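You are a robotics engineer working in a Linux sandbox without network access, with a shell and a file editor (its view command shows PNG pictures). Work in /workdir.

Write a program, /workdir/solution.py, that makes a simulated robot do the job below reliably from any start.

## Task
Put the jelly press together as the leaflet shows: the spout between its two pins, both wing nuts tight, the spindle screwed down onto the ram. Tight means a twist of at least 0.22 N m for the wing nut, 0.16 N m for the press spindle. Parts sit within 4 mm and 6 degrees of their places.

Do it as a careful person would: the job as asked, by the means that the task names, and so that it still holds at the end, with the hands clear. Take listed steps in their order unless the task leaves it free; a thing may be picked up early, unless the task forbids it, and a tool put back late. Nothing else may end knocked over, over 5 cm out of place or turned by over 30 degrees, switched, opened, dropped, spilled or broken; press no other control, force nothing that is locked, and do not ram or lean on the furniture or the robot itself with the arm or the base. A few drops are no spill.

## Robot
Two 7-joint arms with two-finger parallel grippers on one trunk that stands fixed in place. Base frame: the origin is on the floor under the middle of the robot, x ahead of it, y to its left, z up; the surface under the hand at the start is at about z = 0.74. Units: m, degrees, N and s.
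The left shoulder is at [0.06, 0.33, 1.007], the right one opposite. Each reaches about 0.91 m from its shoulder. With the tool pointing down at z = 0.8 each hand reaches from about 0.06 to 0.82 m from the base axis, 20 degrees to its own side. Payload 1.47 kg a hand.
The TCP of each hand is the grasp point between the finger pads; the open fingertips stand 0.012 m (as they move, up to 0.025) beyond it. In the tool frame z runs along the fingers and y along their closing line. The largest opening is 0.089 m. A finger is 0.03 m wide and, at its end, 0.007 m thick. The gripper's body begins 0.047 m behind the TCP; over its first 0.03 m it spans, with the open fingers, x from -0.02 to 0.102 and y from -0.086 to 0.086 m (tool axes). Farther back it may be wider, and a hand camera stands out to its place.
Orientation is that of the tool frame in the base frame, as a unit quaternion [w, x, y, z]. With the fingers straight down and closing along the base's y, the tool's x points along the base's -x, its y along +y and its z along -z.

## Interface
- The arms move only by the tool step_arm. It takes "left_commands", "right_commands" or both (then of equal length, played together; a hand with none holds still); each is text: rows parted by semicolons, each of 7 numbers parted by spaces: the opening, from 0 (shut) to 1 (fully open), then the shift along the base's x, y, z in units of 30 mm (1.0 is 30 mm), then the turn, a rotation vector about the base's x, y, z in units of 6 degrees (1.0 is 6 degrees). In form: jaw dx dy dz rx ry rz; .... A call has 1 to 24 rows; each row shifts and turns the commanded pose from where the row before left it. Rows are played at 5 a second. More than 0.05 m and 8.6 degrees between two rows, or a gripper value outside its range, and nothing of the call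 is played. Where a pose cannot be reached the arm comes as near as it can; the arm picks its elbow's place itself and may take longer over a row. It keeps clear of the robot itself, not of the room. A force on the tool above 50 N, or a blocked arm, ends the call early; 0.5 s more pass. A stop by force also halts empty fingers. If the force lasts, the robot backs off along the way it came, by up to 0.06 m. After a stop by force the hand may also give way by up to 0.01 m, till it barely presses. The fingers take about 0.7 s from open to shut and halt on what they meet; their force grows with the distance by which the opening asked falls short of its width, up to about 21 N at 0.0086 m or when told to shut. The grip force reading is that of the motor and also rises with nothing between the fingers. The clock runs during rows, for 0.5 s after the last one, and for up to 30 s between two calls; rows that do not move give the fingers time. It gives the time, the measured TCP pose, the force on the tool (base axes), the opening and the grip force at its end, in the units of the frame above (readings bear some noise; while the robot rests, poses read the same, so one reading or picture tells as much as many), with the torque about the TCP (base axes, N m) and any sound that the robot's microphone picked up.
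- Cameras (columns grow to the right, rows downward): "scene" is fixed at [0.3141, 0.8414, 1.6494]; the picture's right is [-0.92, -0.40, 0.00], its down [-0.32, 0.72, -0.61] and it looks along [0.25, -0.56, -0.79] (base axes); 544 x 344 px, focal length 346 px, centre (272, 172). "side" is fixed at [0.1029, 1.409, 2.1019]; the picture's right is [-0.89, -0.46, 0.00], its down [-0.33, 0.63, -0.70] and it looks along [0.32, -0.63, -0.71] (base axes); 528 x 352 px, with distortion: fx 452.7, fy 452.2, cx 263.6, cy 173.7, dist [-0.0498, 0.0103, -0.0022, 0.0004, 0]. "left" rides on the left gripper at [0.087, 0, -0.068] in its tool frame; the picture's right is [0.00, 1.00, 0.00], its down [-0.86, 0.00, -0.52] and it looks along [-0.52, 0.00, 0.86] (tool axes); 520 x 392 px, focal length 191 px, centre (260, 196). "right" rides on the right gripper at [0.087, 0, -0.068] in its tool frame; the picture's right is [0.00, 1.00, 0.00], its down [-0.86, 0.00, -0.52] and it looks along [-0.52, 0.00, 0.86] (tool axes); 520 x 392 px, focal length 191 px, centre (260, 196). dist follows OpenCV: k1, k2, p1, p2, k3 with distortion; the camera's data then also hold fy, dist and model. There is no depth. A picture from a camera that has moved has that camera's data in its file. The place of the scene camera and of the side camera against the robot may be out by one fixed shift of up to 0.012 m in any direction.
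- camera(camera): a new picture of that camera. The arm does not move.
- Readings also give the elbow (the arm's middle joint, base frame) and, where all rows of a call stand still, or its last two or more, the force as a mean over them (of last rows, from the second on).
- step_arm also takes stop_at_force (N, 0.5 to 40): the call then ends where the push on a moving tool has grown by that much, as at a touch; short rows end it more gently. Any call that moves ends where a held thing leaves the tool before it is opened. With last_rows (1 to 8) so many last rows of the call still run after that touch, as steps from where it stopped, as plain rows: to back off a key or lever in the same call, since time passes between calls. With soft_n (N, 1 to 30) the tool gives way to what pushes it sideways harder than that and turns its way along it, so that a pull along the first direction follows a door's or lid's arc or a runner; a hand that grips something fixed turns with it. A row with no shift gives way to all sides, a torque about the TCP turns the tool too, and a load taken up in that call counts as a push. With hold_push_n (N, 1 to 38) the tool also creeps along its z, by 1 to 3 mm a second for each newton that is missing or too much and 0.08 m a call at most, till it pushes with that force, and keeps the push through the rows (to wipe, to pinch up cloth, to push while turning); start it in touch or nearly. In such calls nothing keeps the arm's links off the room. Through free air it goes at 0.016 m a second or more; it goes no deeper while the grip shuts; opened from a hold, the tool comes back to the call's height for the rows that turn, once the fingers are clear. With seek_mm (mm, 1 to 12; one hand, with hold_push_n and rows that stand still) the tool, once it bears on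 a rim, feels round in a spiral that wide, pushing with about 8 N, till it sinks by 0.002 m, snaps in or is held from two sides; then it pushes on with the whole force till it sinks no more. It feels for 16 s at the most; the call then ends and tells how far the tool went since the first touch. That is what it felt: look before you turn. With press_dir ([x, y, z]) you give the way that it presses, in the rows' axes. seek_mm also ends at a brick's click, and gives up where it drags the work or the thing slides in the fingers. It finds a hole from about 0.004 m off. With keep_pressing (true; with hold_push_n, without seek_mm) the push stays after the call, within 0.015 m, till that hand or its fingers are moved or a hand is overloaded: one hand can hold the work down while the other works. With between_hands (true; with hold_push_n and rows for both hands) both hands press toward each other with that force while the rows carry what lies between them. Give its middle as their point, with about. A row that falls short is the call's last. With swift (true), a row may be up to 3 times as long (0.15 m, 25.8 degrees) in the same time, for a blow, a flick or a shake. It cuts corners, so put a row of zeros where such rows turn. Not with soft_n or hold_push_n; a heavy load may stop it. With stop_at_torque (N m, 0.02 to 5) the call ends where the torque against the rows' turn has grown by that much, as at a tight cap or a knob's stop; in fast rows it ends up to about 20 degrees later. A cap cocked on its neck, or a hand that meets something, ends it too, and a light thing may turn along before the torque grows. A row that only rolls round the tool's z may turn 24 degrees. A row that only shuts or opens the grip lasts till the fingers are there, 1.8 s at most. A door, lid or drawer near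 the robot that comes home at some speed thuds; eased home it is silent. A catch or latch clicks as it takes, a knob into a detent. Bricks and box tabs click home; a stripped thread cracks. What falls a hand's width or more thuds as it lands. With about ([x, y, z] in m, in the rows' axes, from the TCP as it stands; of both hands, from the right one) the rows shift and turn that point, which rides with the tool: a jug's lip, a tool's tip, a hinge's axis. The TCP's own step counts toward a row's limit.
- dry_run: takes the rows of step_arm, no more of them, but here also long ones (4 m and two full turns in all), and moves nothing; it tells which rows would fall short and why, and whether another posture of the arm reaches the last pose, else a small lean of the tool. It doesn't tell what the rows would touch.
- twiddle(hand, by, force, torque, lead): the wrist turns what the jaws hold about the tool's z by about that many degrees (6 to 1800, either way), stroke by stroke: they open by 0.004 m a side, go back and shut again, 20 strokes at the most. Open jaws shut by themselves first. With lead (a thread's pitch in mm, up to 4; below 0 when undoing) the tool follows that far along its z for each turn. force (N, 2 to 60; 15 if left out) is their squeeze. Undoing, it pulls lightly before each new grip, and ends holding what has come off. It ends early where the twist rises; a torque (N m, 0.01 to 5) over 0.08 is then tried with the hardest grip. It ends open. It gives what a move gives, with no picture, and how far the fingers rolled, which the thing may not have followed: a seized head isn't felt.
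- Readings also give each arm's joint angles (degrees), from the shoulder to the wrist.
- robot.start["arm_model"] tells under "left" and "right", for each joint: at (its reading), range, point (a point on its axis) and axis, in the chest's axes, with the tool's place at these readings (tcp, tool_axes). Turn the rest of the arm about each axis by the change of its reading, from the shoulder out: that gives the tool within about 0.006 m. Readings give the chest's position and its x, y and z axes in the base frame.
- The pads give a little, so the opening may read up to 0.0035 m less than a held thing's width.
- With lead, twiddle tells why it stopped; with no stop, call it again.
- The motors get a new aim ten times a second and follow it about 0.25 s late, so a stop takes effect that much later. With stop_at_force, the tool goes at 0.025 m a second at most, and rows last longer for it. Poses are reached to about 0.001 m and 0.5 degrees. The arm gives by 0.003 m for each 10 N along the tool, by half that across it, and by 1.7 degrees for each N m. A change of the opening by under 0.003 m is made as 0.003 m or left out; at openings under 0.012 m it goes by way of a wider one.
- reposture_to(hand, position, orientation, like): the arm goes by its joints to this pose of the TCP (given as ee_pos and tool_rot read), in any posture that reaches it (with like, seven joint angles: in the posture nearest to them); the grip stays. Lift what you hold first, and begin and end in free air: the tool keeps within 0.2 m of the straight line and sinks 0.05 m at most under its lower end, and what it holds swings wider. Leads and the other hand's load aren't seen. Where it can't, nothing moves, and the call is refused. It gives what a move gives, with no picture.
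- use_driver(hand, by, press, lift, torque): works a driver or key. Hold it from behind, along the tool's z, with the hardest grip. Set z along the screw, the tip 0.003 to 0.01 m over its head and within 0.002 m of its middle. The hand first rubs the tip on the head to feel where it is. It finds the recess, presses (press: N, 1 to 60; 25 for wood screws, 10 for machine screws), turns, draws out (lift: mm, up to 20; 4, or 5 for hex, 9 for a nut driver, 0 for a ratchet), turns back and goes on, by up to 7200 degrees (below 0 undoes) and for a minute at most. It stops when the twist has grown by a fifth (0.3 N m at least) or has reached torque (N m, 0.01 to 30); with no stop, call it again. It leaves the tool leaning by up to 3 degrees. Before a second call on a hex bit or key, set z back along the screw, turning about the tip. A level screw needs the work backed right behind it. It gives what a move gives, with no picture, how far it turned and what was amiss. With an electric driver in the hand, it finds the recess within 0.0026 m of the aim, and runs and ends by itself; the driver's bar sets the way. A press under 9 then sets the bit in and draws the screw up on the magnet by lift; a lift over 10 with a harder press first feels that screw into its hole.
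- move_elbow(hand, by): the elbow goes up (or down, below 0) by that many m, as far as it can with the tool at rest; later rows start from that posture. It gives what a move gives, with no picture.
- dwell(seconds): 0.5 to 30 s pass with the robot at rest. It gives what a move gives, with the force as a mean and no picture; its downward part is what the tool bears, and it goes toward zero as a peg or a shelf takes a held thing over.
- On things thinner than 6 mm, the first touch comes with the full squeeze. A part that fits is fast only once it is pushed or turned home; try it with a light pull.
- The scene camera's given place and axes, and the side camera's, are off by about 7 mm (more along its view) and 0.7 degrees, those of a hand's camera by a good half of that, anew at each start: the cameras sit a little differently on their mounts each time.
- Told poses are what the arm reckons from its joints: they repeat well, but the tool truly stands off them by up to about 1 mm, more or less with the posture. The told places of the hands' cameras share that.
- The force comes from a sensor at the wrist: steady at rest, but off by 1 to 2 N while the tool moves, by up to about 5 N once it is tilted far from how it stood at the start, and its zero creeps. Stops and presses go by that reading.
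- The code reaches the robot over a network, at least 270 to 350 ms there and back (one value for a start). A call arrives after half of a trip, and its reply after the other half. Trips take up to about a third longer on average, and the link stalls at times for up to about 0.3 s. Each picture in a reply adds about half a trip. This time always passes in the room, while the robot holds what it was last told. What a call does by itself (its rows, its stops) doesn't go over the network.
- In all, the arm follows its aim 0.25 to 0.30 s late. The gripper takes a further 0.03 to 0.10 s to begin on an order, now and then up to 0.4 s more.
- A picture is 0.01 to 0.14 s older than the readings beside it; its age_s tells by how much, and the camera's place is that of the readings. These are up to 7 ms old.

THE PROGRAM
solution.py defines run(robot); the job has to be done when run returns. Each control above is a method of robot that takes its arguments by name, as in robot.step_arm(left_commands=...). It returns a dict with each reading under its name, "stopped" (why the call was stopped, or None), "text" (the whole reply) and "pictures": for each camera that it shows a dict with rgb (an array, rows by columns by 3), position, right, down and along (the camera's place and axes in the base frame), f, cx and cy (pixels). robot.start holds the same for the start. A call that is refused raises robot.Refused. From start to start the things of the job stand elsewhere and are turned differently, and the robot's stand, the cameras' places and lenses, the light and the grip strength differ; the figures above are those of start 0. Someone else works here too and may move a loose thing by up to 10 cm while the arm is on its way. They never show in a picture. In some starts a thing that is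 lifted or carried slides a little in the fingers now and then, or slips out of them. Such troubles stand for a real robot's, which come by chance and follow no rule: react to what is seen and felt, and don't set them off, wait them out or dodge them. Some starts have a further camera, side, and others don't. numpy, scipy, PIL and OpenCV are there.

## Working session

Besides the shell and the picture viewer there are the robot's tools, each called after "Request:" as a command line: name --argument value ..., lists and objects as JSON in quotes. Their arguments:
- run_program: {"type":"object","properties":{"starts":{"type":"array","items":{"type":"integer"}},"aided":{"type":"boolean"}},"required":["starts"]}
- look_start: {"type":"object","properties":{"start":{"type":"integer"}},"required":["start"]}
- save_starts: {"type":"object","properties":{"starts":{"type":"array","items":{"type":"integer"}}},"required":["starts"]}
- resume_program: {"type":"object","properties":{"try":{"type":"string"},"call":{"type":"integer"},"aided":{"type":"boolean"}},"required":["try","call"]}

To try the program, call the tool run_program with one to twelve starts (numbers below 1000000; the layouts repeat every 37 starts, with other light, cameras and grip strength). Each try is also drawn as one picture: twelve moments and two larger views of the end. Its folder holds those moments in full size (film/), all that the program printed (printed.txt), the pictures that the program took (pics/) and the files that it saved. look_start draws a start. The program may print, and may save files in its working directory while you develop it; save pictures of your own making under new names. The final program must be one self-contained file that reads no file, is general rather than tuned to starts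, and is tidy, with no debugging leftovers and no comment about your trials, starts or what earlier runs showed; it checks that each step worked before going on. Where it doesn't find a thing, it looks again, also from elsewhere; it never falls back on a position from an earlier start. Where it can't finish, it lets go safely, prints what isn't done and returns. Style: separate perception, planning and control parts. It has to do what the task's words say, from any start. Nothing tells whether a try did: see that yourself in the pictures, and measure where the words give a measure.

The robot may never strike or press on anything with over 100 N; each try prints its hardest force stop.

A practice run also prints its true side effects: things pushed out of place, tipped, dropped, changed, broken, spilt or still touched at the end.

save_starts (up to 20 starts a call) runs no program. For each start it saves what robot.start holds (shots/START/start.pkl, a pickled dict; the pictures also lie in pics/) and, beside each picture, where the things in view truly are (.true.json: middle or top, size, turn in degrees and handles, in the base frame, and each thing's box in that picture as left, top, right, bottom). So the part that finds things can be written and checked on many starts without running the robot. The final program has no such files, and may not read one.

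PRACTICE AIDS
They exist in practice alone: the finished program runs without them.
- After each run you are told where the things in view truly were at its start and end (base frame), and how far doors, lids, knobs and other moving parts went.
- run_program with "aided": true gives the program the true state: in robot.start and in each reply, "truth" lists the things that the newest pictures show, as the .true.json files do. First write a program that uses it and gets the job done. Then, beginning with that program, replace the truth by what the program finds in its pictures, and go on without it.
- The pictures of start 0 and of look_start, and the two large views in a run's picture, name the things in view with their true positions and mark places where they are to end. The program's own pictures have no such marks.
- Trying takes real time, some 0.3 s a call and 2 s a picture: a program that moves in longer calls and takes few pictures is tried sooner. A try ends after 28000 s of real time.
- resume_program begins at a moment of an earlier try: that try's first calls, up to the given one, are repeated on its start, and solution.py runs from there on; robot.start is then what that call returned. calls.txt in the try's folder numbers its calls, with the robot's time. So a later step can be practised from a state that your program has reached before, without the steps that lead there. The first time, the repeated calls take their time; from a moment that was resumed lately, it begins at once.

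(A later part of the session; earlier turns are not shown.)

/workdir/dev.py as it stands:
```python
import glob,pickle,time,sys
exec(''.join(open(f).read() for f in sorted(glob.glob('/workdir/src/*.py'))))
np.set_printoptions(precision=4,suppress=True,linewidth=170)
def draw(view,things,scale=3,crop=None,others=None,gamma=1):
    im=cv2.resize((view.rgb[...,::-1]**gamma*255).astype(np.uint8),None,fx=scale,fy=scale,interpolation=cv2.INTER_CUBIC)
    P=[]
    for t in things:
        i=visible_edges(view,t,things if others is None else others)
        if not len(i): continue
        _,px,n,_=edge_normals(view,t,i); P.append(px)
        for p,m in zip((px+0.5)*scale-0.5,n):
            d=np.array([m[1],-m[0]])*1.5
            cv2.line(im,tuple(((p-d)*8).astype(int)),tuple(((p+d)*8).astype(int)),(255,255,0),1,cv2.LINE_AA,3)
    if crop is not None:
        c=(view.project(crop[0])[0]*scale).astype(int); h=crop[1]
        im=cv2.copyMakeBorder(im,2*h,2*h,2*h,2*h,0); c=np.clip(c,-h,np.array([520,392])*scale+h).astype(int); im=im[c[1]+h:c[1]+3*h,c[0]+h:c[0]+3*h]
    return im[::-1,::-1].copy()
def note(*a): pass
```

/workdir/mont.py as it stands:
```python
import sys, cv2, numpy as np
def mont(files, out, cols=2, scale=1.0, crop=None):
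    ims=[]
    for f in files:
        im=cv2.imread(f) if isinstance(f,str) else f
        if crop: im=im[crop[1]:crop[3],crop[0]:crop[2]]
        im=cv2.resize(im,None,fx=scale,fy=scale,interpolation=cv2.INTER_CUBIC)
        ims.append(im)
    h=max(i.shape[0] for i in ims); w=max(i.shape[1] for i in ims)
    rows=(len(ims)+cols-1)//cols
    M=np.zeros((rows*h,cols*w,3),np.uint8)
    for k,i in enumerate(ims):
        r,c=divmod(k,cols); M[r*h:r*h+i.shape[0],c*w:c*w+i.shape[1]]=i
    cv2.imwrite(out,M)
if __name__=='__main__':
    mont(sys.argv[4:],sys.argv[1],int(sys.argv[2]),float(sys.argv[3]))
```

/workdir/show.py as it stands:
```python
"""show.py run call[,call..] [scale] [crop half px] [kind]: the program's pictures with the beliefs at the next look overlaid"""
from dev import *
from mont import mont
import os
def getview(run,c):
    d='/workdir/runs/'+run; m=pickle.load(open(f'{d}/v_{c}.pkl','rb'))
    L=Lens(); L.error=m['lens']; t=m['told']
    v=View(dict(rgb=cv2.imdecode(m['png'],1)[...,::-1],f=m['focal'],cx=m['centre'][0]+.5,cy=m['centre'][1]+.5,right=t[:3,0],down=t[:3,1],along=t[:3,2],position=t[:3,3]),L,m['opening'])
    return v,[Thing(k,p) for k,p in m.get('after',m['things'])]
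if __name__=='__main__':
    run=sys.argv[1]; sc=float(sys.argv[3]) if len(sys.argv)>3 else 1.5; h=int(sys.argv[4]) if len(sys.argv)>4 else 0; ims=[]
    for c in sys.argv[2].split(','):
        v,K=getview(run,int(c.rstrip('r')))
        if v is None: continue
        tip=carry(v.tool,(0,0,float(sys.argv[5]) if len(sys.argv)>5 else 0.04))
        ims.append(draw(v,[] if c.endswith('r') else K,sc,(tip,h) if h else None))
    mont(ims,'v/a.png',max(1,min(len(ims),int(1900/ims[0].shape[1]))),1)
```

Request:
run_program --starts '[460,461,463,465,466,468,472,473,474,475]'

```text
start 460: the program ran to its end; ended at 2925 s after 1174 calls; force stops 0; side effects: jp screw on the floor; picture: runs/065_start460/film.png
truly, at the start (base frame, m): jelly press stand middle [0.665, 0.15, 0.835], turned -90.0 degrees; juice pan middle [0.529, 0.422, 0.75], turned 1.0 degrees; socket ring middle [0.756, 0.421, 0.749], turned 3.0 degrees; oak stave middle [0.445, -0.084, 0.787], turned -98.0 degrees; oak stave middle [0.604, -0.013, 0.787], turned 7.0 degrees; oak stave middle [0.62, -0.384, 0.787], turned 77.0 degrees; oak stave middle [0.437, -0.134, 0.787], turned -57.0 degrees; oak stave middle [0.531, 0.042, 0.787], turned 94.0 degrees; oak stave middle [0.817, 0.056, 0.787], turned -70.0 degrees; oak stave middle [0.43, 0.101, 0.787], turned -152.0 degrees; oak stave middle [0.814, -0.183, 0.787], turned 94.0 degrees; oak stave middle [0.43, -0.22, 0.787], turned 45.0 degrees; basket hoop middle [0.72, -0.09, 0.748], turned -95.0 degrees; wooden ram middle [0.795, 0.632, 0.788], turned -164.0 degrees; press yoke middle [0.485, 0.15, 0.751], turned -90.0 degrees; thick washer middle [0.591, -0.246, 0.758], turned -81.0 degrees
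truly, at the end (base frame, m): jelly press stand middle [0.665, 0.15, 0.835], turned -90.0 degrees; juice pan middle [0.651, 0.15, 0.782], turned -90.0 degrees; socket ring middle [0.668, 0.15, 0.785], turned -90.0 degrees; oak stave middle [0.693, 0.199, 0.827], turned -30.0 degrees; oak stave middle [0.656, 0.095, 0.827], turned -10.0 degrees; oak stave middle [0.718, 0.131, 0.827], turned 70.0 degrees; oak stave middle [0.623, 0.186, 0.827], turned -130.0 degrees; oak stave middle [0.656, 0.205, 0.827], turned -171.0 degrees; oak stave middle [0.718, 0.169, 0.827], turned -70.0 degrees; oak stave middle [0.694, 0.101, 0.827], turned 30.0 degrees; oak stave middle [0.609, 0.15, 0.827], turned -90.0 degrees; oak stave middle [0.622, 0.114, 0.827], turned 130.0 degrees; basket hoop middle [0.666, 0.147, 0.865], turned -170.0 degrees; wooden ram middle [0.664, 0.15, 0.842], turned 136.0 degrees; press yoke middle [0.665, 0.149, 0.911], turned 90.0 degrees; thick washer middle [0.665, 0.262, 0.918], turned -79.0 degrees
Setback: the spindle is not tight
Setback: there is no way to move the spindle
Setback: there is no way to move the spindle
Setback: there is no way to move the spindle
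Setback: there is no way to move the spindle
Setback: there is no way to move the spindle
Setback: there is no way to move the spindle
Setback: there is no way to move the spindle
Setback: there is no way to move the spindle
Setback: there is no way to move the spindle
Setback: there is no way to move the spindle
Setback: there is no way to move the spindle
Setback: there is no way to move the spindle
Stopped: the next part can't be got into its place
Not done: spindle

start 461: the program ran to its end; ended at 2294 s after 930 calls; force stops 0; side effects: none; picture: runs/065_start461/film.png
truly, at the start (base frame, m): jelly press stand middle [0.648, 0.144, 0.835], turned 179.0 degrees; juice pan middle [0.513, 0.425, 0.75], turned 157.0 degrees; socket ring middle [0.727, 0.345, 0.749], turned -90.0 degrees; oak stave middle [0.386, -0.049, 0.787], turned 94.0 degrees; oak stave middle [0.39, 0.124, 0.787], turned -104.0 degrees; oak stave middle [0.498, 0.002, 0.787], turned 171.0 degrees; oak stave middle [0.463, -0.375, 0.787], turned 161.0 degrees; oak stave middle [0.389, -0.367, 0.787], turned -4.0 degrees; oak stave middle [0.529, -0.397, 0.787], turned -102.0 degrees; oak stave middle [0.7, -0.373, 0.787], turned -140.0 degrees; oak stave middle [0.498, -0.157, 0.795], turned -91.0 degrees; oak stave middle [0.398, -0.239, 0.787], turned 95.0 degrees; basket hoop middle [0.678, -0.074, 0.748], turned -176.0 degrees; wooden ram middle [0.752, 0.511, 0.788], turned -163.0 degrees; press yoke middle [0.434, 0.112, 0.751], turned -90.0 degrees; thick washer middle [0.561, -0.274, 0.758], turned -84.0 degrees
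truly, at the end (base frame, m): jelly press stand middle [0.648, 0.144, 0.835], turned 179.0 degrees; juice pan middle [0.649, 0.159, 0.782], turned 179.0 degrees; socket ring middle [0.647, 0.143, 0.785], turned 138.0 degrees; oak stave middle [0.599, 0.118, 0.827], turned 118.0 degrees; oak stave middle [0.594, 0.155, 0.827], turned -101.0 degrees; oak stave middle [0.704, 0.152, 0.827], turned -82.0 degrees; oak stave middle [0.628, 0.092, 0.827], turned 158.0 degrees; oak stave middle [0.65, 0.2, 0.827], turned -2.0 degrees; oak stave middle [0.666, 0.091, 0.827], turned 18.0 degrees; oak stave middle [0.614, 0.188, 0.827], turned 38.0 degrees; oak stave middle [0.697, 0.115, 0.827], turned -122.0 degrees; oak stave middle [0.686, 0.186, 0.827], turned 139.0 degrees; basket hoop middle [0.651, 0.143, 0.865], turned -102.0 degrees; wooden ram middle [0.65, 0.143, 0.842], turned 176.0 degrees; press yoke middle [0.647, 0.144, 0.911], turned -2.0 degrees; thick washer middle [0.76, 0.142, 0.918], turned -118.0 degrees
The press is put together.

start 463: the program ran to its end; ended at 2053 s after 850 calls; force stops 0; side effects: none; picture: runs/065_start463/film.png
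truly, at the start (base frame, m): jelly press stand middle [0.627, 0.21, 0.835], turned -176.0 degrees; juice pan middle [0.449, 0.517, 0.75], turned 93.0 degrees; socket ring middle [0.669, 0.511, 0.749], turned -85.0 degrees; oak stave middle [0.327, 0.081, 0.787], turned -22.0 degrees; oak stave middle [0.459, 0.138, 0.787], turned 78.0 degrees; oak stave middle [0.551, -0.04, 0.787], turned -130.0 degrees; oak stave middle [0.341, -0.081, 0.787], turned 128.0 degrees; oak stave middle [0.335, -0.152, 0.787], turned 80.0 degrees; oak stave middle [0.45, -0.23, 0.787], turned -98.0 degrees; oak stave middle [0.386, 0.111, 0.787], turned -17.0 degrees; oak stave middle [0.447, 0.281, 0.787], turned 141.0 degrees; oak stave middle [0.377, -0.257, 0.787], turned -164.0 degrees; basket hoop middle [0.692, -0.013, 0.748], turned 85.0 degrees; wooden ram middle [0.708, 0.67, 0.788], turned 81.0 degrees; press yoke middle [0.385, 0.269, 0.751], turned -93.0 degrees; thick washer middle [0.501, -0.15, 0.758], turned -90.0 degrees
truly, at the end (base frame, m): jelly press stand middle [0.627, 0.21, 0.835], turned -176.0 degrees; juice pan middle [0.626, 0.225, 0.782], turned -176.0 degrees; socket ring middle [0.628, 0.212, 0.785], turned -16.0 degrees; oak stave middle [0.66, 0.256, 0.827], turned -36.0 degrees; oak stave middle [0.682, 0.223, 0.827], turned 104.0 degrees; oak stave middle [0.678, 0.185, 0.827], turned -115.0 degrees; oak stave middle [0.588, 0.25, 0.827], turned -135.0 degrees; oak stave middle [0.651, 0.159, 0.827], turned -155.0 degrees; oak stave middle [0.613, 0.155, 0.827], turned -16.0 degrees; oak stave middle [0.581, 0.178, 0.827], turned -55.0 degrees; oak stave middle [0.572, 0.215, 0.827], turned -95.0 degrees; oak stave middle [0.623, 0.266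, 0.827], turned 5.0 degrees; basket hoop middle [0.627, 0.208, 0.865], turned 144.0 degrees; wooden ram middle [0.627, 0.21, 0.842], turned -126.0 degrees; press yoke middle [0.627, 0.21, 0.911], turned 4.0 degrees; thick washer middle [0.516, 0.202, 0.918], turned -86.0 degrees
Setback: the ram is not where it was
The press is put together.

start 465: the program ran to its end; ended at 2436 s after 895 calls; force stops 0; side effects: none; picture: runs/065_start465/film.png
truly, at the start (base frame, m): jelly press stand middle [0.618, 0.171, 0.835], turned -173.0 degrees; juice pan middle [0.441, 0.477, 0.75], turned -104.0 degrees; socket ring middle [0.686, 0.386, 0.749], turned -87.0 degrees; oak stave middle [0.372, 0.009, 0.787], turned 154.0 degrees; oak stave middle [0.74, -0.049, 0.787], turned 41.0 degrees; oak stave middle [0.511, 0.003, 0.787], turned 92.0 degrees; oak stave middle [0.351, -0.16, 0.787], turned -103.0 degrees; oak stave middle [0.721, -0.16, 0.787], turned 64.0 degrees; oak stave middle [0.337, -0.095, 0.787], turned 119.0 degrees; oak stave middle [0.385, -0.146, 0.795], turned -90.0 degrees; oak stave middle [0.429, 0.152, 0.787], turned -85.0 degrees; oak stave middle [0.34, -0.229, 0.787], turned -137.0 degrees; basket hoop middle [0.623, -0.103, 0.748], turned -88.0 degrees; wooden ram middle [0.641, 0.571, 0.788], turned 88.0 degrees; press yoke middle [0.367, 0.174, 0.751], turned 85.0 degrees; thick washer middle [0.508, -0.241, 0.758], turned -91.0 degrees
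truly, at the end (base frame, m): jelly press stand middle [0.618, 0.171, 0.835], turned -173.0 degrees; juice pan middle [0.616, 0.185, 0.782], turned -173.0 degrees; socket ring middle [0.615, 0.169, 0.785], turned 107.0 degrees; oak stave middle [0.67, 0.186, 0.827], turned -73.0 degrees; oak stave middle [0.642, 0.119, 0.827], turned -153.0 degrees; oak stave middle [0.561, 0.173, 0.827], turned 87.0 degrees; oak stave middle [0.576, 0.208, 0.827], turned 47.0 degrees; oak stave middle [0.61, 0.225, 0.827], turned 6.0 degrees; oak stave middle [0.669, 0.147, 0.827], turned 67.0 degrees; oak stave middle [0.648, 0.216, 0.827], turned -33.0 degrees; oak stave middle [0.572, 0.136, 0.827], turned -53.0 degrees; oak stave middle [0.604, 0.115, 0.827], turned -13.0 degrees; basket hoop middle [0.617, 0.172, 0.865], turned -13.0 degrees; wooden ram middle [0.617, 0.169, 0.842], turned 157.0 degrees; press yoke middle [0.617, 0.171, 0.911], turned -173.0 degrees; thick washer middle [0.729, 0.184, 0.918], turned 99.0 degrees
Setback: the ram is not where it was
Setback: the nut was not gripped well
Setback: the nut was not gripped well
Setback: the nut was not gripped well
Setback: the nut was not gripped well
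Setback: there is no way to move the nut
Setback: there is no way to move the nut
Setback: there is no way to move the nut
Setback: there is no way to move the nut
Setback: there is no way to move the nut
Setback: there is no way to move the nut
Setback: there is no way to move the nut
Setback: there is no way to move the nut
Setback: there is no way to move the nut
Setback: there is no way to move the nut
Stopped: the next part can't be got into its place
Not done: nut, spindle

start 466: the program ran to its end; ended at 2793 s after 1125 calls; force stops 0; side effects: none; picture: runs/065_start466/film.png
truly, at the start (base frame, m): jelly press stand middle [0.639, 0.173, 0.835], turned -88.0 degrees; juice pan middle [0.496, 0.438, 0.75], turned -82.0 degrees; socket ring middle [0.787, 0.453, 0.749], turned -86.0 degrees; oak stave middle [0.496, 0.04, 0.787], turned 99.0 degrees; oak stave middle [0.496, 0.226, 0.787], turned -107.0 degrees; oak stave middle [0.387, 0.119, 0.787], turned -157.0 degrees; oak stave middle [0.598, -0.17, 0.787], turned 93.0 degrees; oak stave middle [0.568, -0.328, 0.787], turned 121.0 degrees; oak stave middle [0.59, -0.061, 0.787], turned 57.0 degrees; oak stave middle [0.426, -0.329, 0.787], turned -121.0 degrees; oak stave middle [0.392, 0.046, 0.787], turned 77.0 degrees; oak stave middle [0.63, -0.347, 0.787], turned -70.0 degrees; basket hoop middle [0.717, -0.116, 0.748], turned -106.0 degrees; wooden ram middle [0.704, 0.649, 0.788], turned -136.0 degrees; press yoke middle [0.438, 0.128, 0.751], turned -90.0 degrees; thick washer middle [0.551, -0.25, 0.758], turned -90.0 degrees
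truly, at the end (base frame, m): jelly press stand middle [0.639, 0.173, 0.835], turned -88.0 degrees; juice pan middle [0.626, 0.173, 0.782], turned -88.0 degrees; socket ring middle [0.639, 0.174, 0.785], turned 72.0 degrees; oak stave middle [0.634, 0.118, 0.827], turned -8.0 degrees; oak stave middle [0.63, 0.228, 0.827], turned 12.0 degrees; oak stave middle [0.668, 0.223, 0.827], turned -28.0 degrees; oak stave middle [0.695, 0.156, 0.827], turned 72.0 degrees; oak stave middle [0.693, 0.194, 0.827], turned 112.0 degrees; oak stave middle [0.671, 0.126, 0.827], turned -148.0 degrees; oak stave middle [0.597, 0.208, 0.827], turned 52.0 degrees; oak stave middle [0.6, 0.135, 0.827], turned -48.0 degrees; oak stave middle [0.585, 0.171, 0.827], turned -88.0 degrees; basket hoop middle [0.639, 0.175, 0.865], turned 72.0 degrees; wooden ram middle [0.643, 0.173, 0.842], turned 47.0 degrees; press yoke middle [0.639, 0.173, 0.911], turned 92.0 degrees; thick washer middle [0.636, 0.285, 0.918], turned -174.0 degrees
Setback: the left arm did not arrive (fell short)
Setback: the pan is not where it was
The press is put together.

start 468: the program ran to its end; ended at 2494 s after 1018 calls; force stops 0; side effects: none; picture: runs/065_start468/film.png
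truly, at the start (base frame, m): jelly press stand middle [0.565, 0.25, 0.835], turned -90.0 degrees; juice pan middle [0.435, 0.557, 0.75], turned -88.0 degrees; socket ring middle [0.684, 0.488, 0.749], turned -77.0 degrees; oak stave middle [0.423, 0.103, 0.787], turned -36.0 degrees; oak stave middle [0.332, -0.067, 0.787], turned 166.0 degrees; oak stave middle [0.714, 0.195, 0.787], turned -89.0 degrees; oak stave middle [0.538, 0.084, 0.787], turned 11.0 degrees; oak stave middle [0.339, -0.017, 0.787], turned 80.0 degrees; oak stave middle [0.539, 0.03, 0.787], turned -8.0 degrees; oak stave middle [0.435, 0.219, 0.787], turned -72.0 degrees; oak stave middle [0.7, -0.204, 0.787], turned 37.0 degrees; oak stave middle [0.628, -0.279, 0.787], turned -117.0 degrees; basket hoop middle [0.663, 0.01, 0.748], turned -16.0 degrees; wooden ram middle [0.755, 0.656, 0.788], turned 60.0 degrees; press yoke middle [0.377, 0.27, 0.751], turned -94.0 degrees; thick washer middle [0.501, -0.15, 0.758], turned -90.0 degrees
truly, at the end (base frame, m): jelly press stand middle [0.565, 0.25, 0.835], turned -90.0 degrees; juice pan middle [0.552, 0.251, 0.782], turned -90.0 degrees; socket ring middle [0.569, 0.251, 0.785], turned -90.0 degrees; oak stave middle [0.524, 0.287, 0.827], turned -130.0 degrees; oak stave middle [0.619, 0.271, 0.827], turned 110.0 degrees; oak stave middle [0.595, 0.3, 0.827], turned -30.0 degrees; oak stave middle [0.557, 0.196, 0.827], turned -10.0 degrees; oak stave middle [0.524, 0.215, 0.827], turned 131.0 degrees; oak stave middle [0.595, 0.203, 0.827], turned 30.0 degrees; oak stave middle [0.557, 0.306, 0.827], turned 10.0 degrees; oak stave middle [0.619, 0.233, 0.827], turned 70.0 degrees; oak stave middle [0.51, 0.251, 0.827], turned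 90.0 degrees; basket hoop middle [0.566, 0.249, 0.865], turned 150.0 degrees; wooden ram middle [0.567, 0.251, 0.842], turned 80.0 degrees; press yoke middle [0.565, 0.249, 0.911], turned 90.0 degrees; thick washer middle [0.565, 0.138, 0.918], turned -178.0 degrees
Setback: the nut was not gripped well
The press is put together.

start 472: the program ran to its end; ended at 2382 s after 974 calls; force stops 0; side effects: none; picture: runs/065_start472/film.png
truly, at the start (base frame, m): jelly press stand middle [0.548, 0.257, 0.835], turned -88.0 degrees; juice pan middle [0.413, 0.553, 0.75], turned -30.0 degrees; socket ring middle [0.677, 0.509, 0.749], turned -156.0 degrees; oak stave middle [0.49, -0.255, 0.787], turned 155.0 degrees; oak stave middle [0.71, 0.1, 0.787], turned 172.0 degrees; oak stave middle [0.703, 0.234, 0.787], turned -33.0 degrees; oak stave middle [0.346, -0.053, 0.787], turned -58.0 degrees; oak stave middle [0.546, -0.091, 0.787], turned -11.0 degrees; oak stave middle [0.479, -0.302, 0.787], turned -63.0 degrees; oak stave middle [0.389, -0.044, 0.795], turned -90.0 degrees; oak stave middle [0.331, 0.07, 0.787], turned -32.0 degrees; oak stave middle [0.718, -0.259, 0.787], turned 71.0 degrees; basket hoop middle [0.61, 0.033, 0.748], turned -90.0 degrees; wooden ram middle [0.724, 0.695, 0.788], turned -79.0 degrees; press yoke middle [0.389, 0.242, 0.751], turned -96.0 degrees; thick washer middle [0.481, -0.154, 0.758], turned -91.0 degrees
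truly, at the end (base frame, m): jelly press stand middle [0.548, 0.257, 0.835], turned -88.0 degrees; juice pan middle [0.534, 0.256, 0.782], turned -88.0 degrees; socket ring middle [0.55, 0.254, 0.785], turned -168.0 degrees; oak stave middle [0.603, 0.239, 0.827], turned -109.0 degrees; oak stave middle [0.505, 0.291, 0.827], turned 52.0 degrees; oak stave middle [0.602, 0.277, 0.827], turned 111.0 degrees; oak stave middle [0.576, 0.305, 0.827], turned -28.0 degrees; oak stave middle [0.579, 0.208, 0.827], turned 31.0 degrees; oak stave middle [0.508, 0.22, 0.827], turned -48.0 degrees; oak stave middle [0.539, 0.311, 0.827], turned 11.0 degrees; oak stave middle [0.541, 0.201, 0.827], turned 172.0 degrees; oak stave middle [0.494, 0.255, 0.827], turned -89.0 degrees; basket hoop middle [0.551, 0.258, 0.865], turned -48.0 degrees; wooden ram middle [0.552, 0.256, 0.842], turned -58.0 degrees; press yoke middle [0.548, 0.257, 0.911], turned 92.0 degrees; thick washer middle [0.545, 0.369, 0.918], turned -174.0 degrees
Setback: the spindle was not gripped well
The press is put together.

start 473: the program ran to its end; ended at 2164 s after 877 calls; force stops 0; side effects: none; picture: runs/065_start473/film.png
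truly, at the start (base frame, m): jelly press stand middle [0.555, 0.153, 0.835], turned -92.0 degrees; juice pan middle [0.456, 0.435, 0.75], turned -109.0 degrees; socket ring middle [0.677, 0.395, 0.749], turned -90.0 degrees; oak stave middle [0.572, -0.064, 0.787], turned 2.0 degrees; oak stave middle [0.715, 0.074, 0.787], turned -111.0 degrees; oak stave middle [0.581, -0.018, 0.787], turned -90.0 degrees; oak stave middle [0.337, -0.182, 0.787], turned 53.0 degrees; oak stave middle [0.394, 0.014, 0.787], turned -119.0 degrees; oak stave middle [0.757, -0.207, 0.787], turned -43.0 degrees; oak stave middle [0.482, -0.345, 0.787], turned -161.0 degrees; oak stave middle [0.325, -0.093, 0.787], turned 175.0 degrees; oak stave middle [0.398, 0.233, 0.787], turned -135.0 degrees; basket hoop middle [0.702, -0.109, 0.748], turned 90.0 degrees; wooden ram middle [0.73, 0.557, 0.788], turned 2.0 degrees; press yoke middle [0.334, 0.131, 0.751], turned -87.0 degrees; thick washer middle [0.486, -0.259, 0.758], turned -94.0 degrees
truly, at the end (base frame, m): jelly press stand middle [0.555, 0.153, 0.835], turned -92.0 degrees; juice pan middle [0.542, 0.153, 0.782], turned -92.0 degrees; socket ring middle [0.555, 0.153, 0.785], turned 68.0 degrees; oak stave middle [0.545, 0.098, 0.827], turned -12.0 degrees; oak stave middle [0.611, 0.169, 0.827], turned -73.0 degrees; oak stave middle [0.587, 0.2, 0.827], turned 148.0 degrees; oak stave middle [0.513, 0.119, 0.827], turned 128.0 degrees; oak stave middle [0.583, 0.103, 0.827], turned 28.0 degrees; oak stave middle [0.501, 0.155, 0.827], turned 88.0 degrees; oak stave middle [0.609, 0.132, 0.827], turned -112.0 degrees; oak stave middle [0.516, 0.191, 0.827], turned 48.0 degrees; oak stave middle [0.55, 0.208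, 0.827], turned 8.0 degrees; basket hoop middle [0.558, 0.151, 0.865], turned -172.0 degrees; wooden ram middle [0.557, 0.153, 0.842], turned -179.0 degrees; press yoke middle [0.556, 0.153, 0.911], turned 88.0 degrees; thick washer middle [0.55, 0.041, 0.918], turned -95.0 degrees
The press is put together.

start 474: the program ran to its end; ended at 2220 s after 928 calls; force stops 0; side effects: none; picture: runs/065_start474/film.png
truly, at the start (base frame, m): jelly press stand middle [0.625, 0.324, 0.835], turned 4.0 degrees; juice pan middle [0.517, 0.672, 0.75], turned 4.0 degrees; socket ring middle [0.712, 0.535, 0.749], turned -97.0 degrees; oak stave middle [0.47, -0.136, 0.787], turned 127.0 degrees; oak stave middle [0.492, 0.17, 0.787], turned -81.0 degrees; oak stave middle [0.546, 0.081, 0.795], turned -93.0 degrees; oak stave middle [0.409, -0.167, 0.787], turned -47.0 degrees; oak stave middle [0.38, 0.165, 0.787], turned -39.0 degrees; oak stave middle [0.379, 0.107, 0.787], turned -73.0 degrees; oak stave middle [0.388, 0.054, 0.787], turned -110.0 degrees; oak stave middle [0.378, 0.222, 0.787], turned -85.0 degrees; oak stave middle [0.432, -0.094, 0.787], turned 89.0 degrees; basket hoop middle [0.732, 0.074, 0.748], turned -97.0 degrees; wooden ram middle [0.754, 0.765, 0.788], turned -8.0 degrees; press yoke middle [0.435, 0.3, 0.751], turned -90.0 degrees; thick washer middle [0.639, -0.13, 0.758], turned -73.0 degrees
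truly, at the end (base frame, m): jelly press stand middle [0.625, 0.324, 0.835], turned 3.0 degrees; juice pan middle [0.626, 0.309, 0.782], turned 3.0 degrees; socket ring middle [0.624, 0.322, 0.785], turned 163.0 degrees; oak stave middle [0.641, 0.377, 0.827], turned 163.0 degrees; oak stave middle [0.57, 0.311, 0.827], turned -77.0 degrees; oak stave middle [0.68, 0.318, 0.827], turned -97.0 degrees; oak stave middle [0.628, 0.268, 0.827], turned 3.0 degrees; oak stave middle [0.575, 0.349, 0.827], turned 63.0 degrees; oak stave middle [0.591, 0.279, 0.827], turned -37.0 degrees; oak stave middle [0.663, 0.283, 0.827], turned -137.0 degrees; oak stave middle [0.671, 0.354, 0.827], turned -57.0 degrees; oak stave middle [0.602, 0.375, 0.827], turned -157.0 degrees; basket hoop middle [0.627, 0.322, 0.865], turned -116.0 degrees; wooden ram middle [0.625, 0.324, 0.842], turned -94.0 degrees; press yoke middle [0.624, 0.324, 0.911], turned 3.0 degrees; thick washer middle [0.512, 0.318, 0.918], turned -71.0 degrees
The press is put together.

start 475: the program ran to its end; ended at 2320 s after 941 calls; force stops 0; side effects: none; picture: runs/065_start475/film.png
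truly, at the start (base frame, m): jelly press stand middle [0.665, 0.3, 0.835], turned -90.0 degrees; juice pan middle [0.544, 0.595, 0.75], turned -84.0 degrees; socket ring middle [0.785, 0.583, 0.749], turned -85.0 degrees; oak stave middle [0.487, 0.088, 0.795], turned -86.0 degrees; oak stave middle [0.51, 0.16, 0.787], turned 79.0 degrees; oak stave middle [0.598, 0.143, 0.787], turned 2.0 degrees; oak stave middle [0.445, 0.156, 0.787], turned 78.0 degrees; oak stave middle [0.497, -0.215, 0.787], turned -79.0 degrees; oak stave middle [0.436, -0.213, 0.787], turned -78.0 degrees; oak stave middle [0.65, -0.041, 0.787], turned 172.0 degrees; oak stave middle [0.538, -0.199, 0.787], turned -83.0 degrees; oak stave middle [0.721, -0.022, 0.787], turned 0.0 degrees; basket hoop middle [0.723, 0.073, 0.748], turned -92.0 degrees; wooden ram middle [0.81, 0.781, 0.788], turned 0.0 degrees; press yoke middle [0.474, 0.328, 0.751], turned -91.0 degrees; thick washer middle [0.601, -0.1, 0.758], turned -90.0 degrees
truly, at the end (base frame, m): jelly press stand middle [0.665, 0.3, 0.835], turned -90.0 degrees; juice pan middle [0.649, 0.301, 0.782], turned -90.0 degrees; socket ring middle [0.663, 0.302, 0.785], turned 69.0 degrees; oak stave middle [0.692, 0.252, 0.827], turned 29.0 degrees; oak stave middle [0.656, 0.356, 0.827], turned -171.0 degrees; oak stave middle [0.654, 0.246, 0.827], turned -11.0 degrees; oak stave middle [0.694, 0.349, 0.827], turned -31.0 degrees; oak stave middle [0.717, 0.281, 0.827], turned 69.0 degrees; oak stave middle [0.622, 0.338, 0.827], turned -131.0 degrees; oak stave middle [0.621, 0.266, 0.827], turned -51.0 degrees; oak stave middle [0.718, 0.319, 0.827], turned -71.0 degrees; oak stave middle [0.609, 0.302, 0.827], turned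 89.0 degrees; basket hoop middle [0.662, 0.301, 0.865], turned 69.0 degrees; wooden ram middle [0.665, 0.301, 0.842], turned 180.0 degrees; press yoke middle [0.665, 0.3, 0.911], turned 90.0 degrees; thick washer middle [0.665, 0.411, 0.918], turned -147.0 degrees
The press is put together.
```

```bash
cd /workdir && grep -h TIGHT runs/065_*/log.txt | awk '{print $4,$5,$6}' | tr '\n' ';'; echo; grep -n "TAKE.*spindle\|LOST" runs/065_start460/log.txt | head -5; n=$(grep -n "TAKE.*spindle" runs/065_start460/log.txt | tail -1 | cut -d: -f1); sed -n "$n,+75p" runs/065_start460/log.txt | cut -c1-235
```

```text
nut True -0.176;nut True -0.157;spindle False -11.775;nut True -0.157;nut True -0.167;spindle True 0.169;nut True -0.161;nut True -0.176;spindle True 0.096;nut True -0.154;nut True -0.179;nut True -0.165;spindle True 0.009;nut True -0.174;nut True -0.154;spindle True 0.103;nut True -0.165;nut True -0.153;spindle True 0.026;nut True -0.153;nut True -0.162;spindle True 0.107;nut True -0.158;nut True -0.170;spindle True 0.178;nut True -0.170;nut True -0.170;spindle True 0.088;
1273:[996 147s] TAKE right spindle [ 0.679 -0.231  0.788] tilt 0 lean 27 width 0.050 opening 0.072
1369:[1082 149s] LOST the spindle is not tight
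1378:[1090 156s] LOST there is no way to move the spindle
1384:[1096 163s] LOST there is no way to move the spindle
1390:[1102 169s] LOST there is no way to move the spindle
[996 147s] TAKE right spindle [ 0.679 -0.231  0.788] tilt 0 lean 27 width 0.050 opening 0.072
[997 147s]    . r 17x[375.3 316.6   0.   19.1 -19.6 -10.4]  p [ 675.6 -232.9 1080.4] F [-0.1, 0.0, -0.9] T [0.08, -0.04, 0.04] w71.5 g0  
[998 147s] confirm spindle 0.340 [-0.142 -0.139  0.   ] 0.370 [-0.477 -0.624 -0.015] [ 0.     0.    -1.989]
[999 147s]    . r 3x[ 0.3  0.1  0.   0.   0.  -0.2]  p [ 675.8 -233.4 1080.6] F [0.4, 0.0, -0.5] T [0.07, 0.02, 0.06] w71.5 g0  
[1000 147s]    . r 13x[   0.1    0.6 -221.1    0.     0.2    0.4] {'stop_at_force': 10} p [ 676.1 -232.9  859.5] F [0.2, 0.0, -0.5] T [0.05, 0.01, 0.05] w71.5 g0  
[1001 147s] confirm spindle 0.550 [ 0.24   0.172 -0.   ] 0.570 [0.316 0.242 0.001] [0.    0.    0.679]
[1002 147s]    . r 3x[ 0.  -0.6 -3.7  0.   0.1 -0.1]  p [ 676.3 -232.8  856.3] F [0.3, 0.0, -0.4] T [0.06, 0.03, 0.06] w71.5 g0  
[1003 147s]    . r 6x[ -0.2  -0.6 -19.6   0.1   0.1  -0.1] {'stop_at_force': 4} p [ 676.5 -233.9  836.6] F [0.3, 0.2, -0.5] T [0.03, 0.02, 0.04] w71.5 g0  
[1004 147s]    . r 3x[0. 0. 0. 0. 0. 0.]  p [ 676.6 -233.8  836.7] F [0.3, 0.1, -0.5] T [0.05, 0.01, 0.04] w48.9 g26  
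[1005 147s]    . r 9x[ 0.  0. 30.  0.  0.  0.] {'stop_at_force': 8} p [ 676.4 -233.7  866.6] F [0.2, 0.1, -1.7] T [0.05, 0.0, 0.04] w48.9 g26  
[1006 148s] inhand spindle 0.420 0.520 [-1.9  0.   0.5] [ 0.  -2.7 -0. ] MOVED
[1007 148s]    . r 22x[-12.  381.2 195.9   2.2  -1.8  21.2]  p [ 664.3  147.8 1062.3] F [0.2, 0.2, -1.9] T [0.05, 0.0, 0.04] w48.9 g26  
[1008 148s] inhand spindle 0.470 0.560 [-2.9 -0.  -0.7] [ 0.  -4.6 -0. ] MOVED
[1008 148s] confirm yoke 0.480 [-0.652 -0.226 -0.   ] 0.520 [-1.02  -0.881  0.021] [0.    0.    0.537]
[1008 148s]    off [-3.744  0.001 55.874] [ 0.094  4.486 -0.349]
[1009 148s]    . r 4x[-1.7 -2.7  0.   3.9 -2.3  0.3]  p [ 663.   145.6 1063.1] F [0.1, 0.0, -1.8] T [0.07, 0.0, 0.04] w48.9 g26  
[1010 148s]    . r 9x[ -0.4  -0.5 -33.8  -0.    0.1   0.2] {'stop_at_force': 4} p [ 662.3  144.8 1028.7] F [0.2, 0.0, -1.8] T [0.08, 0.0, 0.05] w48.9 g26  
[1011 149s] inhand spindle 0.530 0.650 [-2.5  0.  -0.6] [ 0.  -3.8 -0. ] MOVED
[1011 149s] confirm yoke 0.410 [-0.077  0.043  0.   ] 0.500 [-1.317  0.23   0.075] [ 0.     0.    -0.697]
[1011 149s]    off [-5.252 -1.173 20.754] [0.005 3.793 0.608]
[1012 149s]    . r 3x[-1.4  0.1  0.   3.3 -1.9 -0.6]  p [ 660.7  144.7 1029. ] F [0.2, 0.1, -1.8] T [0.07, 0.0, 0.05] w48.9 g25  
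[1013 149s]    . r 5x[  0.2   0.2 -14.3   0.1   0.1  -0.1] {'stop_at_force': 4} p [ 660.7  145.  1014.8] F [0.1, 0.1, -1.8] T [0.08, -0.01, 0.06] w48.9 g26  
[1014 149s] inhand spindle 0.640 0.630 [ 0. -0. -0.] [ 0. -0. -0.] 
[1014 149s] confirm yoke 0.510 [-0.007  0.007  0.   ] 0.510 [0.    0.11  0.076] [0.    0.    0.003]
[1014 149s]    off [0.117 0.279 7.317] [-0.041  0.095  0.139]
[1015 149s]    . r 3x[ 0.2 -0.4 -0.3  0.1 -0.  -0.1] {'stop_at_force': 4} p [ 660.7  145.  1014.8] F [0.2, 0.0, -2.1] T [0.11, -0.01, 0.07] w48.9 g26  
[1016 149s]    . r 22x[  0.   0. -20.   0.   0.   0.] {'stop_at_force': 3} p [ 660.7  144.8 1009.1] F [0.4, -0.1, -0.6] T [0.18, -0.03, 0.07] w48.9 g26 stopped in row 10 (right hand): the force on the tool changed by as much as was ask
[1016 149s] LEFT 1.627
[1017 149s]    . r 3x[0. 0. 0. 0. 0. 0.] {'hold_push_n': 6, 'seek_mm': 4, 'press_dir': [-0.0, -0.0, -1.0]} p [ 659.2  148.6 1002.4] F [0.3, 0.4, -0.3] T [0.19, -0.02, 0.07] w48.9 g26 stopped in row 3 (right hand): it sank and bears aga
[1018 149s]    . r 14x[  0.   0.   0.   0.   0. -45.] {'hold_push_n': 4, 'press_dir': [-0.0, -0.0, -1.0], 'about': [0.0029632179567883332, 0.007967055076638918, -0.08838799385223728]} p [ 653.6  156.5 1002.2] F [1.6, 4.6, 3.1] T [0.51,
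[1019 149s]    . r 8x[0. 0. 6. 0. 0. 0.] {'stop_at_force': 7} p [ 653.8  156.7 1002.5] F [1.9, 5.0, -1.5] T [0.49, -0.14, 0.16] w48.9 g26  
[1020 149s]    . r 3x[0. 0. 0. 0. 0. 0.]  p [ 653.7  156.8 1003. ] F [0.0, -0.2, -0.3] T [0.08, -0.03, 0.07] w58.0 g0  
[1021 149s]    . r 6x[ 0.  0. 24.  0.  0.  0.]  p [ 654.5  153.3 1027.3] F [0.1, -0.1, -0.5] T [0.08, -0.03, 0.07] w58.0 g0  
[1021 149s] CHECKPOINT ['spindle']
[1022 149s]    . r 11x[-97.9 -79.6  40.  -18.5  35.3  22.8]  p [ 555.8   73.  1067.9] F [0.7, 0.5, -0.5] T [-0.06, 0.11, 0.0] w58.0 g0  
[1023 149s]    . r 22x[-255.2 -622.8   11.9    0.     0.    10.8]  p [ 301.8 -550.7 1079.5] F [0.5, 0.4, -0.7] T [-0.05, 0.09, 0.01] w58.0 g0  
[1024 149s]    . r 2x[-1.2  0.9  0.3  0.2  0.1  0.4] {'stop_at_force': 10} p [ 300.7 -549.6 1079.3] F [0.5, 0.1, -0.7] T [-0.01, 0.09, -0.01] w58.0 g0  
[1025 149s]    . l 19x[ 361.6 -398.2    0.    -0.1    0.7  125.2]  p [ 661.6  152.8 1079. ] F [-0.8, 0.6, 0.1] T [-0.08, -0.09, -0.03] w59.5 g0  
[1026 149s]    . l 4x[ -0.6  -0.5 -55.2  -0.   -0.2  -0.1] {'stop_at_force': 10} p [ 660.9  152.2 1024.3] F [-1.1, 0.8, -0.1] T [-0.1, -0.14, -0.02] w59.5 g0  
[1027 149s]    . l 7x[  0.1   0.  -22.5   0.    0.   -0.1] {'stop_at_force': 8} p [ 660.9  151.7 1002.4] F [-0.9, 0.8, 0.2] T [-0.11, -0.12, -0.01] w59.5 g0  
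[1028 149s]    . l 3x[0. 0. 0. 0. 0. 0.]  p [ 660.9  151.7 1002.5] F [-1.0, 0.8, 0.3] T [-0.12, -0.13, -0.02] w0.0 g21  
[1029 149s]    . l 21x[   0.     0.     0.     0.     0.  -211.8] {'stop_at_torque': 0.12} p [ 660.9  152.1 1002.3] F [-1.1, 0.7, -0.1] T [-0.09, -0.14, -0.03] w0.0 g21  
[1030 149s]    . l 3x[0. 0. 0. 0. 0. 0.]  p [ 660.9  152.1 1002.4] F [-0.9, 0.6, -0.1] T [-0.09, -0.12, -0.02] w60.3 g0  
[1031 149s]    . l 14x[  0.    0.    0.   -0.7  -0.8 240. ]  p [ 661.1  151.6 1001.6] F [-1.1, 0.8, 0.0] T [-0.1, -0.13, -0.03] w60.3 g0  
[1032 149s]    . l 3x[-0.1  0.7 -2.8 -0.3  0.1  0.5] {'stop_at_force': 8} p [660.7 153.1 998.9] F [-1.0, 0.8, 0.0] T [-0.11, -0.12, -0.02] w60.3 g0  
[1033 149s]    . l 3x[0. 0. 0. 0. 0. 0.]  p [660.8 153.  999. ] F [-1.0, 0.8, -0.2] T [-0.11, -0.13, -0.02] w0.0 g19  
[1034 149s]    . l 23x[   0.     0.     0.     0.5    1.4 -239.9] {'stop_at_torque': 0.12} p [660.6 153.  999. ] F [-1.0, 1.0, -0.2] T [-0.13, -0.12, -0.02] w0.0 g19  
[1035 149s]    . l 3x[0. 0. 0. 0. 0. 0.]  p [660.6 153.  999.1] F [-1.0, 1.0, -0.2] T [-0.15, -0.13, -0.02] w60.1 g0  
[1036 149s]    . l 14x[  0.    0.    0.   -0.8  -1.9 240. ]  p [661.2 153.1 999.2] F [-1.1, 0.8, -0.1] T [-0.11, -0.13, -0.02] w60.1 g0  
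[1037 149s]    . l 3x[-0.2 -0.8 -3.7 -0.1 -0.1 -0.1] {'stop_at_force': 8} p [660.3 152.  995.7] F [-1.0, 0.9, 0.2] T [-0.12, -0.12, -0.02] w60.1 g0  
[1038 149s]    . l 3x[0. 0. 0. 0. 0. 0.]  p [660.3 151.7 995.2] F [-0.9, 0.9, -0.1] T [-0.13, -0.1, -0.02] w0.0 g20  
[1039 149s]    . l 24x[   0.     0.     0.     1.2    1.5 -240.2] {'stop_at_torque': 0.12} p [661.3 152.  995.6] F [-0.8, 0.8, -0.3] T [-0.1, -0.09, -0.03] w0.0 g19  
[1040 149s]    . l 3x[0. 0. 0. 0. 0. 0.]  p [660.5 151.9 995.4] F [-0.9, 0.8, -0.3] T [-0.11, -0.11, -0.02] w60.1 g0  
[1041 149s]    . l 14x[  0.    0.    0.   -2.   -2.9 240. ]  p [660.7 151.4 995.5] F [-0.9, 1.0, -0.2] T [-0.14, -0.11, -0.02] w60.1 g0  
[1042 149s]    . l 3x[ 0.3  0.9 -3.3 -0.7 -0.  -0.1] {'stop_at_force': 8} p [660.7 153.  991.9] F [-1.0, 1.0, -0.2] T [-0.14, -0.13, -0.02] w60.1 g0  
[1043 149s]    . l 3x[0. 0. 0. 0. 0. 0.]  p [660.6 153.  991.8] F [-0.9, 1.0, -0.2] T [-0.14, -0.12, -0.02] w0.0 g20  
[1044 149s]    . l 24x[   0.     0.     0.     0.3    0.4 -240.1] {'stop_at_torque': 0.12} p [661.2 153.4 992.2] F [-0.7, 0.8, -0.2] T [-0.11, -0.08, -0.02] w0.0 g20  
[1045 149s]    . l 3x[0. 0. 0. 0. 0. 0.]  p [661.2 153.4 992.2] F [-0.8, 0.8, -0.4] T [-0.11, -0.09, -0.01] w60.3 g0  
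[1046 149s]    . l 14x[  0.    0.    0.   -0.7  -0.8 240. ]  p [661.2 152.7 992.4] F [-1.0, 0.8, -0.4] T [-0.11, -0.14, -0.02] w60.3 g0  
[1047 149s]    . l 3x[-0.2 -0.4 -3.6 -0.2  0.1  0. ] {'stop_at_force': 8} p [661.1 152.5 988.5] F [-0.9, 0.7, -0.3] T [-0.1, -0.11, -0.01] w60.3 g0  
[1048 149s]    . l 3x[0. 0. 0. 0. 0. 0.]  p [661.1 152.5 988.6] F [-0.7, 0.8, -0.3] T [-0.11, -0.08, -0.02] w0.0 g20  
[1049 149s]    . l 23x[   0.     0.     0.     0.6    0.8 -239.9] {'stop_at_torque': 0.12} p [660.7 152.2 988.4] F [-0.8, 0.9, -0.4] T [-0.13, -0.1, -0.02] w0.0 g20  
[1050 149s]    . l 3x[0. 0. 0. 0. 0. 0.]  p [660.7 152.2 988.5] F [-0.8, 0.9, -0.4] T [-0.12, -0.11, -0.02] w60.1 g0  
[1051 149s]    . l 14x[  0.    0.    0.   -1.8  -0.7 240. ]  p [660.9 152.5 988.6] F [-1.0, 0.8, -0.6] T [-0.12, -0.13, -0.03] w60.1 g0  
[1052 149s]    . l 3x[ 0.1 -0.2 -3.1 -0.4  0.6  0.2] {'stop_at_force': 8} p [660.8 152.  985.7] F [-1.0, 1.0, -0.1] T [-0.14, -0.12, -0.02] w60.1 g0  
[1053 149s]    . l 3x[0. 0. 0. 0. 0. 0.]  p [660.9 152.5 985.3] F [-1.1, 0.9, -0.3] T [-0.14, -0.14, -0.02] w0.0 g20  
[1054 149s]    . l 24x[   0.     0.     0.     0.1   -0.7 -240.3] {'stop_at_torque': 0.12} p [660.7 152.2 986.1] F [-0.9, 0.9, -0.2] T [-0.14, -0.12, -0.02] w0.0 g20  
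[1055 149s]    . l 3x[0. 0. 0. 0. 0. 0.]  p [660.7 152.2 986.1] F [-0.9, 0.9, -0.2] T [-0.13, -0.11, -0.02] w60.1 g0  
[1056 149s]    . l 14x[  0.    0.    0.    0.1   1.1 240. ]  p [661.  151.6 985.8] F [-1.0, 0.7, -0.2] T [-0.1, -0.13, -0.02] w60.1 g0  
[1057 149s]    . l 3x[ 0.   0.7 -3.7  0.2  0.   0.5] {'stop_at_force': 8} p [661.2 152.9 982.1] F [-0.9, 0.6, -0.3] T [-0.08, -0.11, -0.02] w60.1 g0  
[1058 149s]    . l 3x[0. 0. 0. 0. 0. 0.]  p [661.2 152.9 982.1] F [-0.9, 0.7, -0.3] T [-0.09, -0.12, -0.02] w0.0 g20  
[1059 149s]    . l 24x[   0.     0.     0.     0.1   -0.7 -240.1] {'stop_at_torque': 0.12} p [660.5 153.  982.2] F [-1.1, 1.0, -0.2] T [-0.14, -0.14, -0.01] w0.0 g21  
[1060 149s]    . l 3x[0. 0. 0. 0. 0. 0.]  p [660.5 153.  982.3] F [-1.1, 1.1, -0.2] T [-0.15, -0.14, -0.02] w60.3 g0  
[1061 149s]    . l 14x[  0.    0.    0.    0.3   0.6 240. ]  p [661.1 153.1 981.9] F [-1.2, 0.8, -0.1] T [-0.12, -0.16, -0.02] w60.1 g0  
[1062 149s]    . l 3x[-0.1 -0.8 -3.1  0.  -0.2 -0.3] {'stop_at_force': 8} p [660.5 152.4 979.1] F [-1.1, 0.9, -0.3] T [-0.12, -0.14, -0.02] w60.1 g0  
[1063 149s]    . l 3x[0. 0. 0. 0. 0. 0.]  p [660.6 152.4 979.1] F [-1.1, 1.1, -0.4] T [-0.15, -0.15, -0.02] w0.0 g20  
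```

```bash
cd /workdir && python show.py 065_start460 1006,1008,1011,1014r,1014 1.0 && ls runs/065_start460 runs/065_start460/film | grep -v "^v_\|^ck_" | head -30; sed -n '/^\[101[6-9] /p' runs/065_start460/log.txt | cut -c150-420; grep -n "found spindle" runs/065_start460/log.txt | cut -c1-200
```

```text
runs/065_start460:
calls.txt
film
film.png
log.txt
pics
printed.txt
solution.py

runs/065_start460/film:
00_0s.png
01_48s.png
02_168s.png
03_277s.png
04_433s.png
05_667s.png
06_1027s.png
07_1271s.png
08_1565s.png
09_1929s.png
10_2631s.png
11_2925s.png
26 stopped in row 10 (right hand): the force on the tool changed by as much as was asked; the commanded pose now lies on the row's line, as far along as the tool got 

] T [0.19, -0.02, 0.07] w48.9 g26 stopped in row 3 (right hand): it sank and bears again, or is held from two sides; the commanded pose is now the measured one 
5076638918, -0.08838799385223728]} p [ 653.6  156.5 1002.2] F [1.6, 4.6, 3.1] T [0.51, -0.19, 0.16] w48.9 g26  

42:[42 58s] found spindle [((0.51), ([ 0.679, -0.231,  0.788]), 0)]
1377:[1090 154s] found spindle [((0.32), ([0.74 , 0.15 , 0.811]), 137), ((0.24), ([0.693, 0.07 , 0.797]), 90)]
1383:[1096 161s] found spindle [((0.32), ([0.708, 0.087, 0.81 ]), 151), ((0.31), ([0.733, 0.165, 0.81 ]), 45)]
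1389:[1102 167s] found spindle [((0.3), ([0.735, 0.185, 0.796]), 84), ((0.0), ([ 0.68 , -0.224,  0.791]), 0)]
1395:[1108 174s] found spindle [((0.31), ([0.735, 0.184, 0.796]), 85), ((0.0), ([ 0.679, -0.23 ,  0.791]), 0)]
1401:[1114 180s] found spindle [((0.3), ([0.735, 0.183, 0.794]), 83), ((0.29), ([0.703, 0.222, 0.799]), 86)]
1407:[1120 186s] found spindle [((0.3), ([0.735, 0.182, 0.793]), 82), ((0.29), ([0.713, 0.223, 0.802]), 84)]
1413:[1126 191s] found spindle [((0.35), ([0.711, 0.21 , 0.803]), 75), ((0.29), ([0.735, 0.182, 0.793]), 82)]
1419:[1132 198s] found spindle [((0.23), ([0.746, 0.173, 0.805]), 88)]
1428:[1144 209s] found spindle [((0.26), ([0.727, 0.191, 0.822]), 151), ((0.01), ([ 0.679, -0.232,  0.788]), 0)]
1438:[1154 211s] found spindle [((0.39), ([0.72 , 0.196, 0.816]), 177)]
1444:[1160 213s] found spindle [((0.37), ([0.719, 0.197, 0.82 ]), 177)]
1450:[1166 214s] found spindle [((0.4), ([0.72 , 0.197, 0.817]), 177)]
1456:[1172 216s] found spindle [((0.35), ([0.72 , 0.198, 0.819]), 178)]
```

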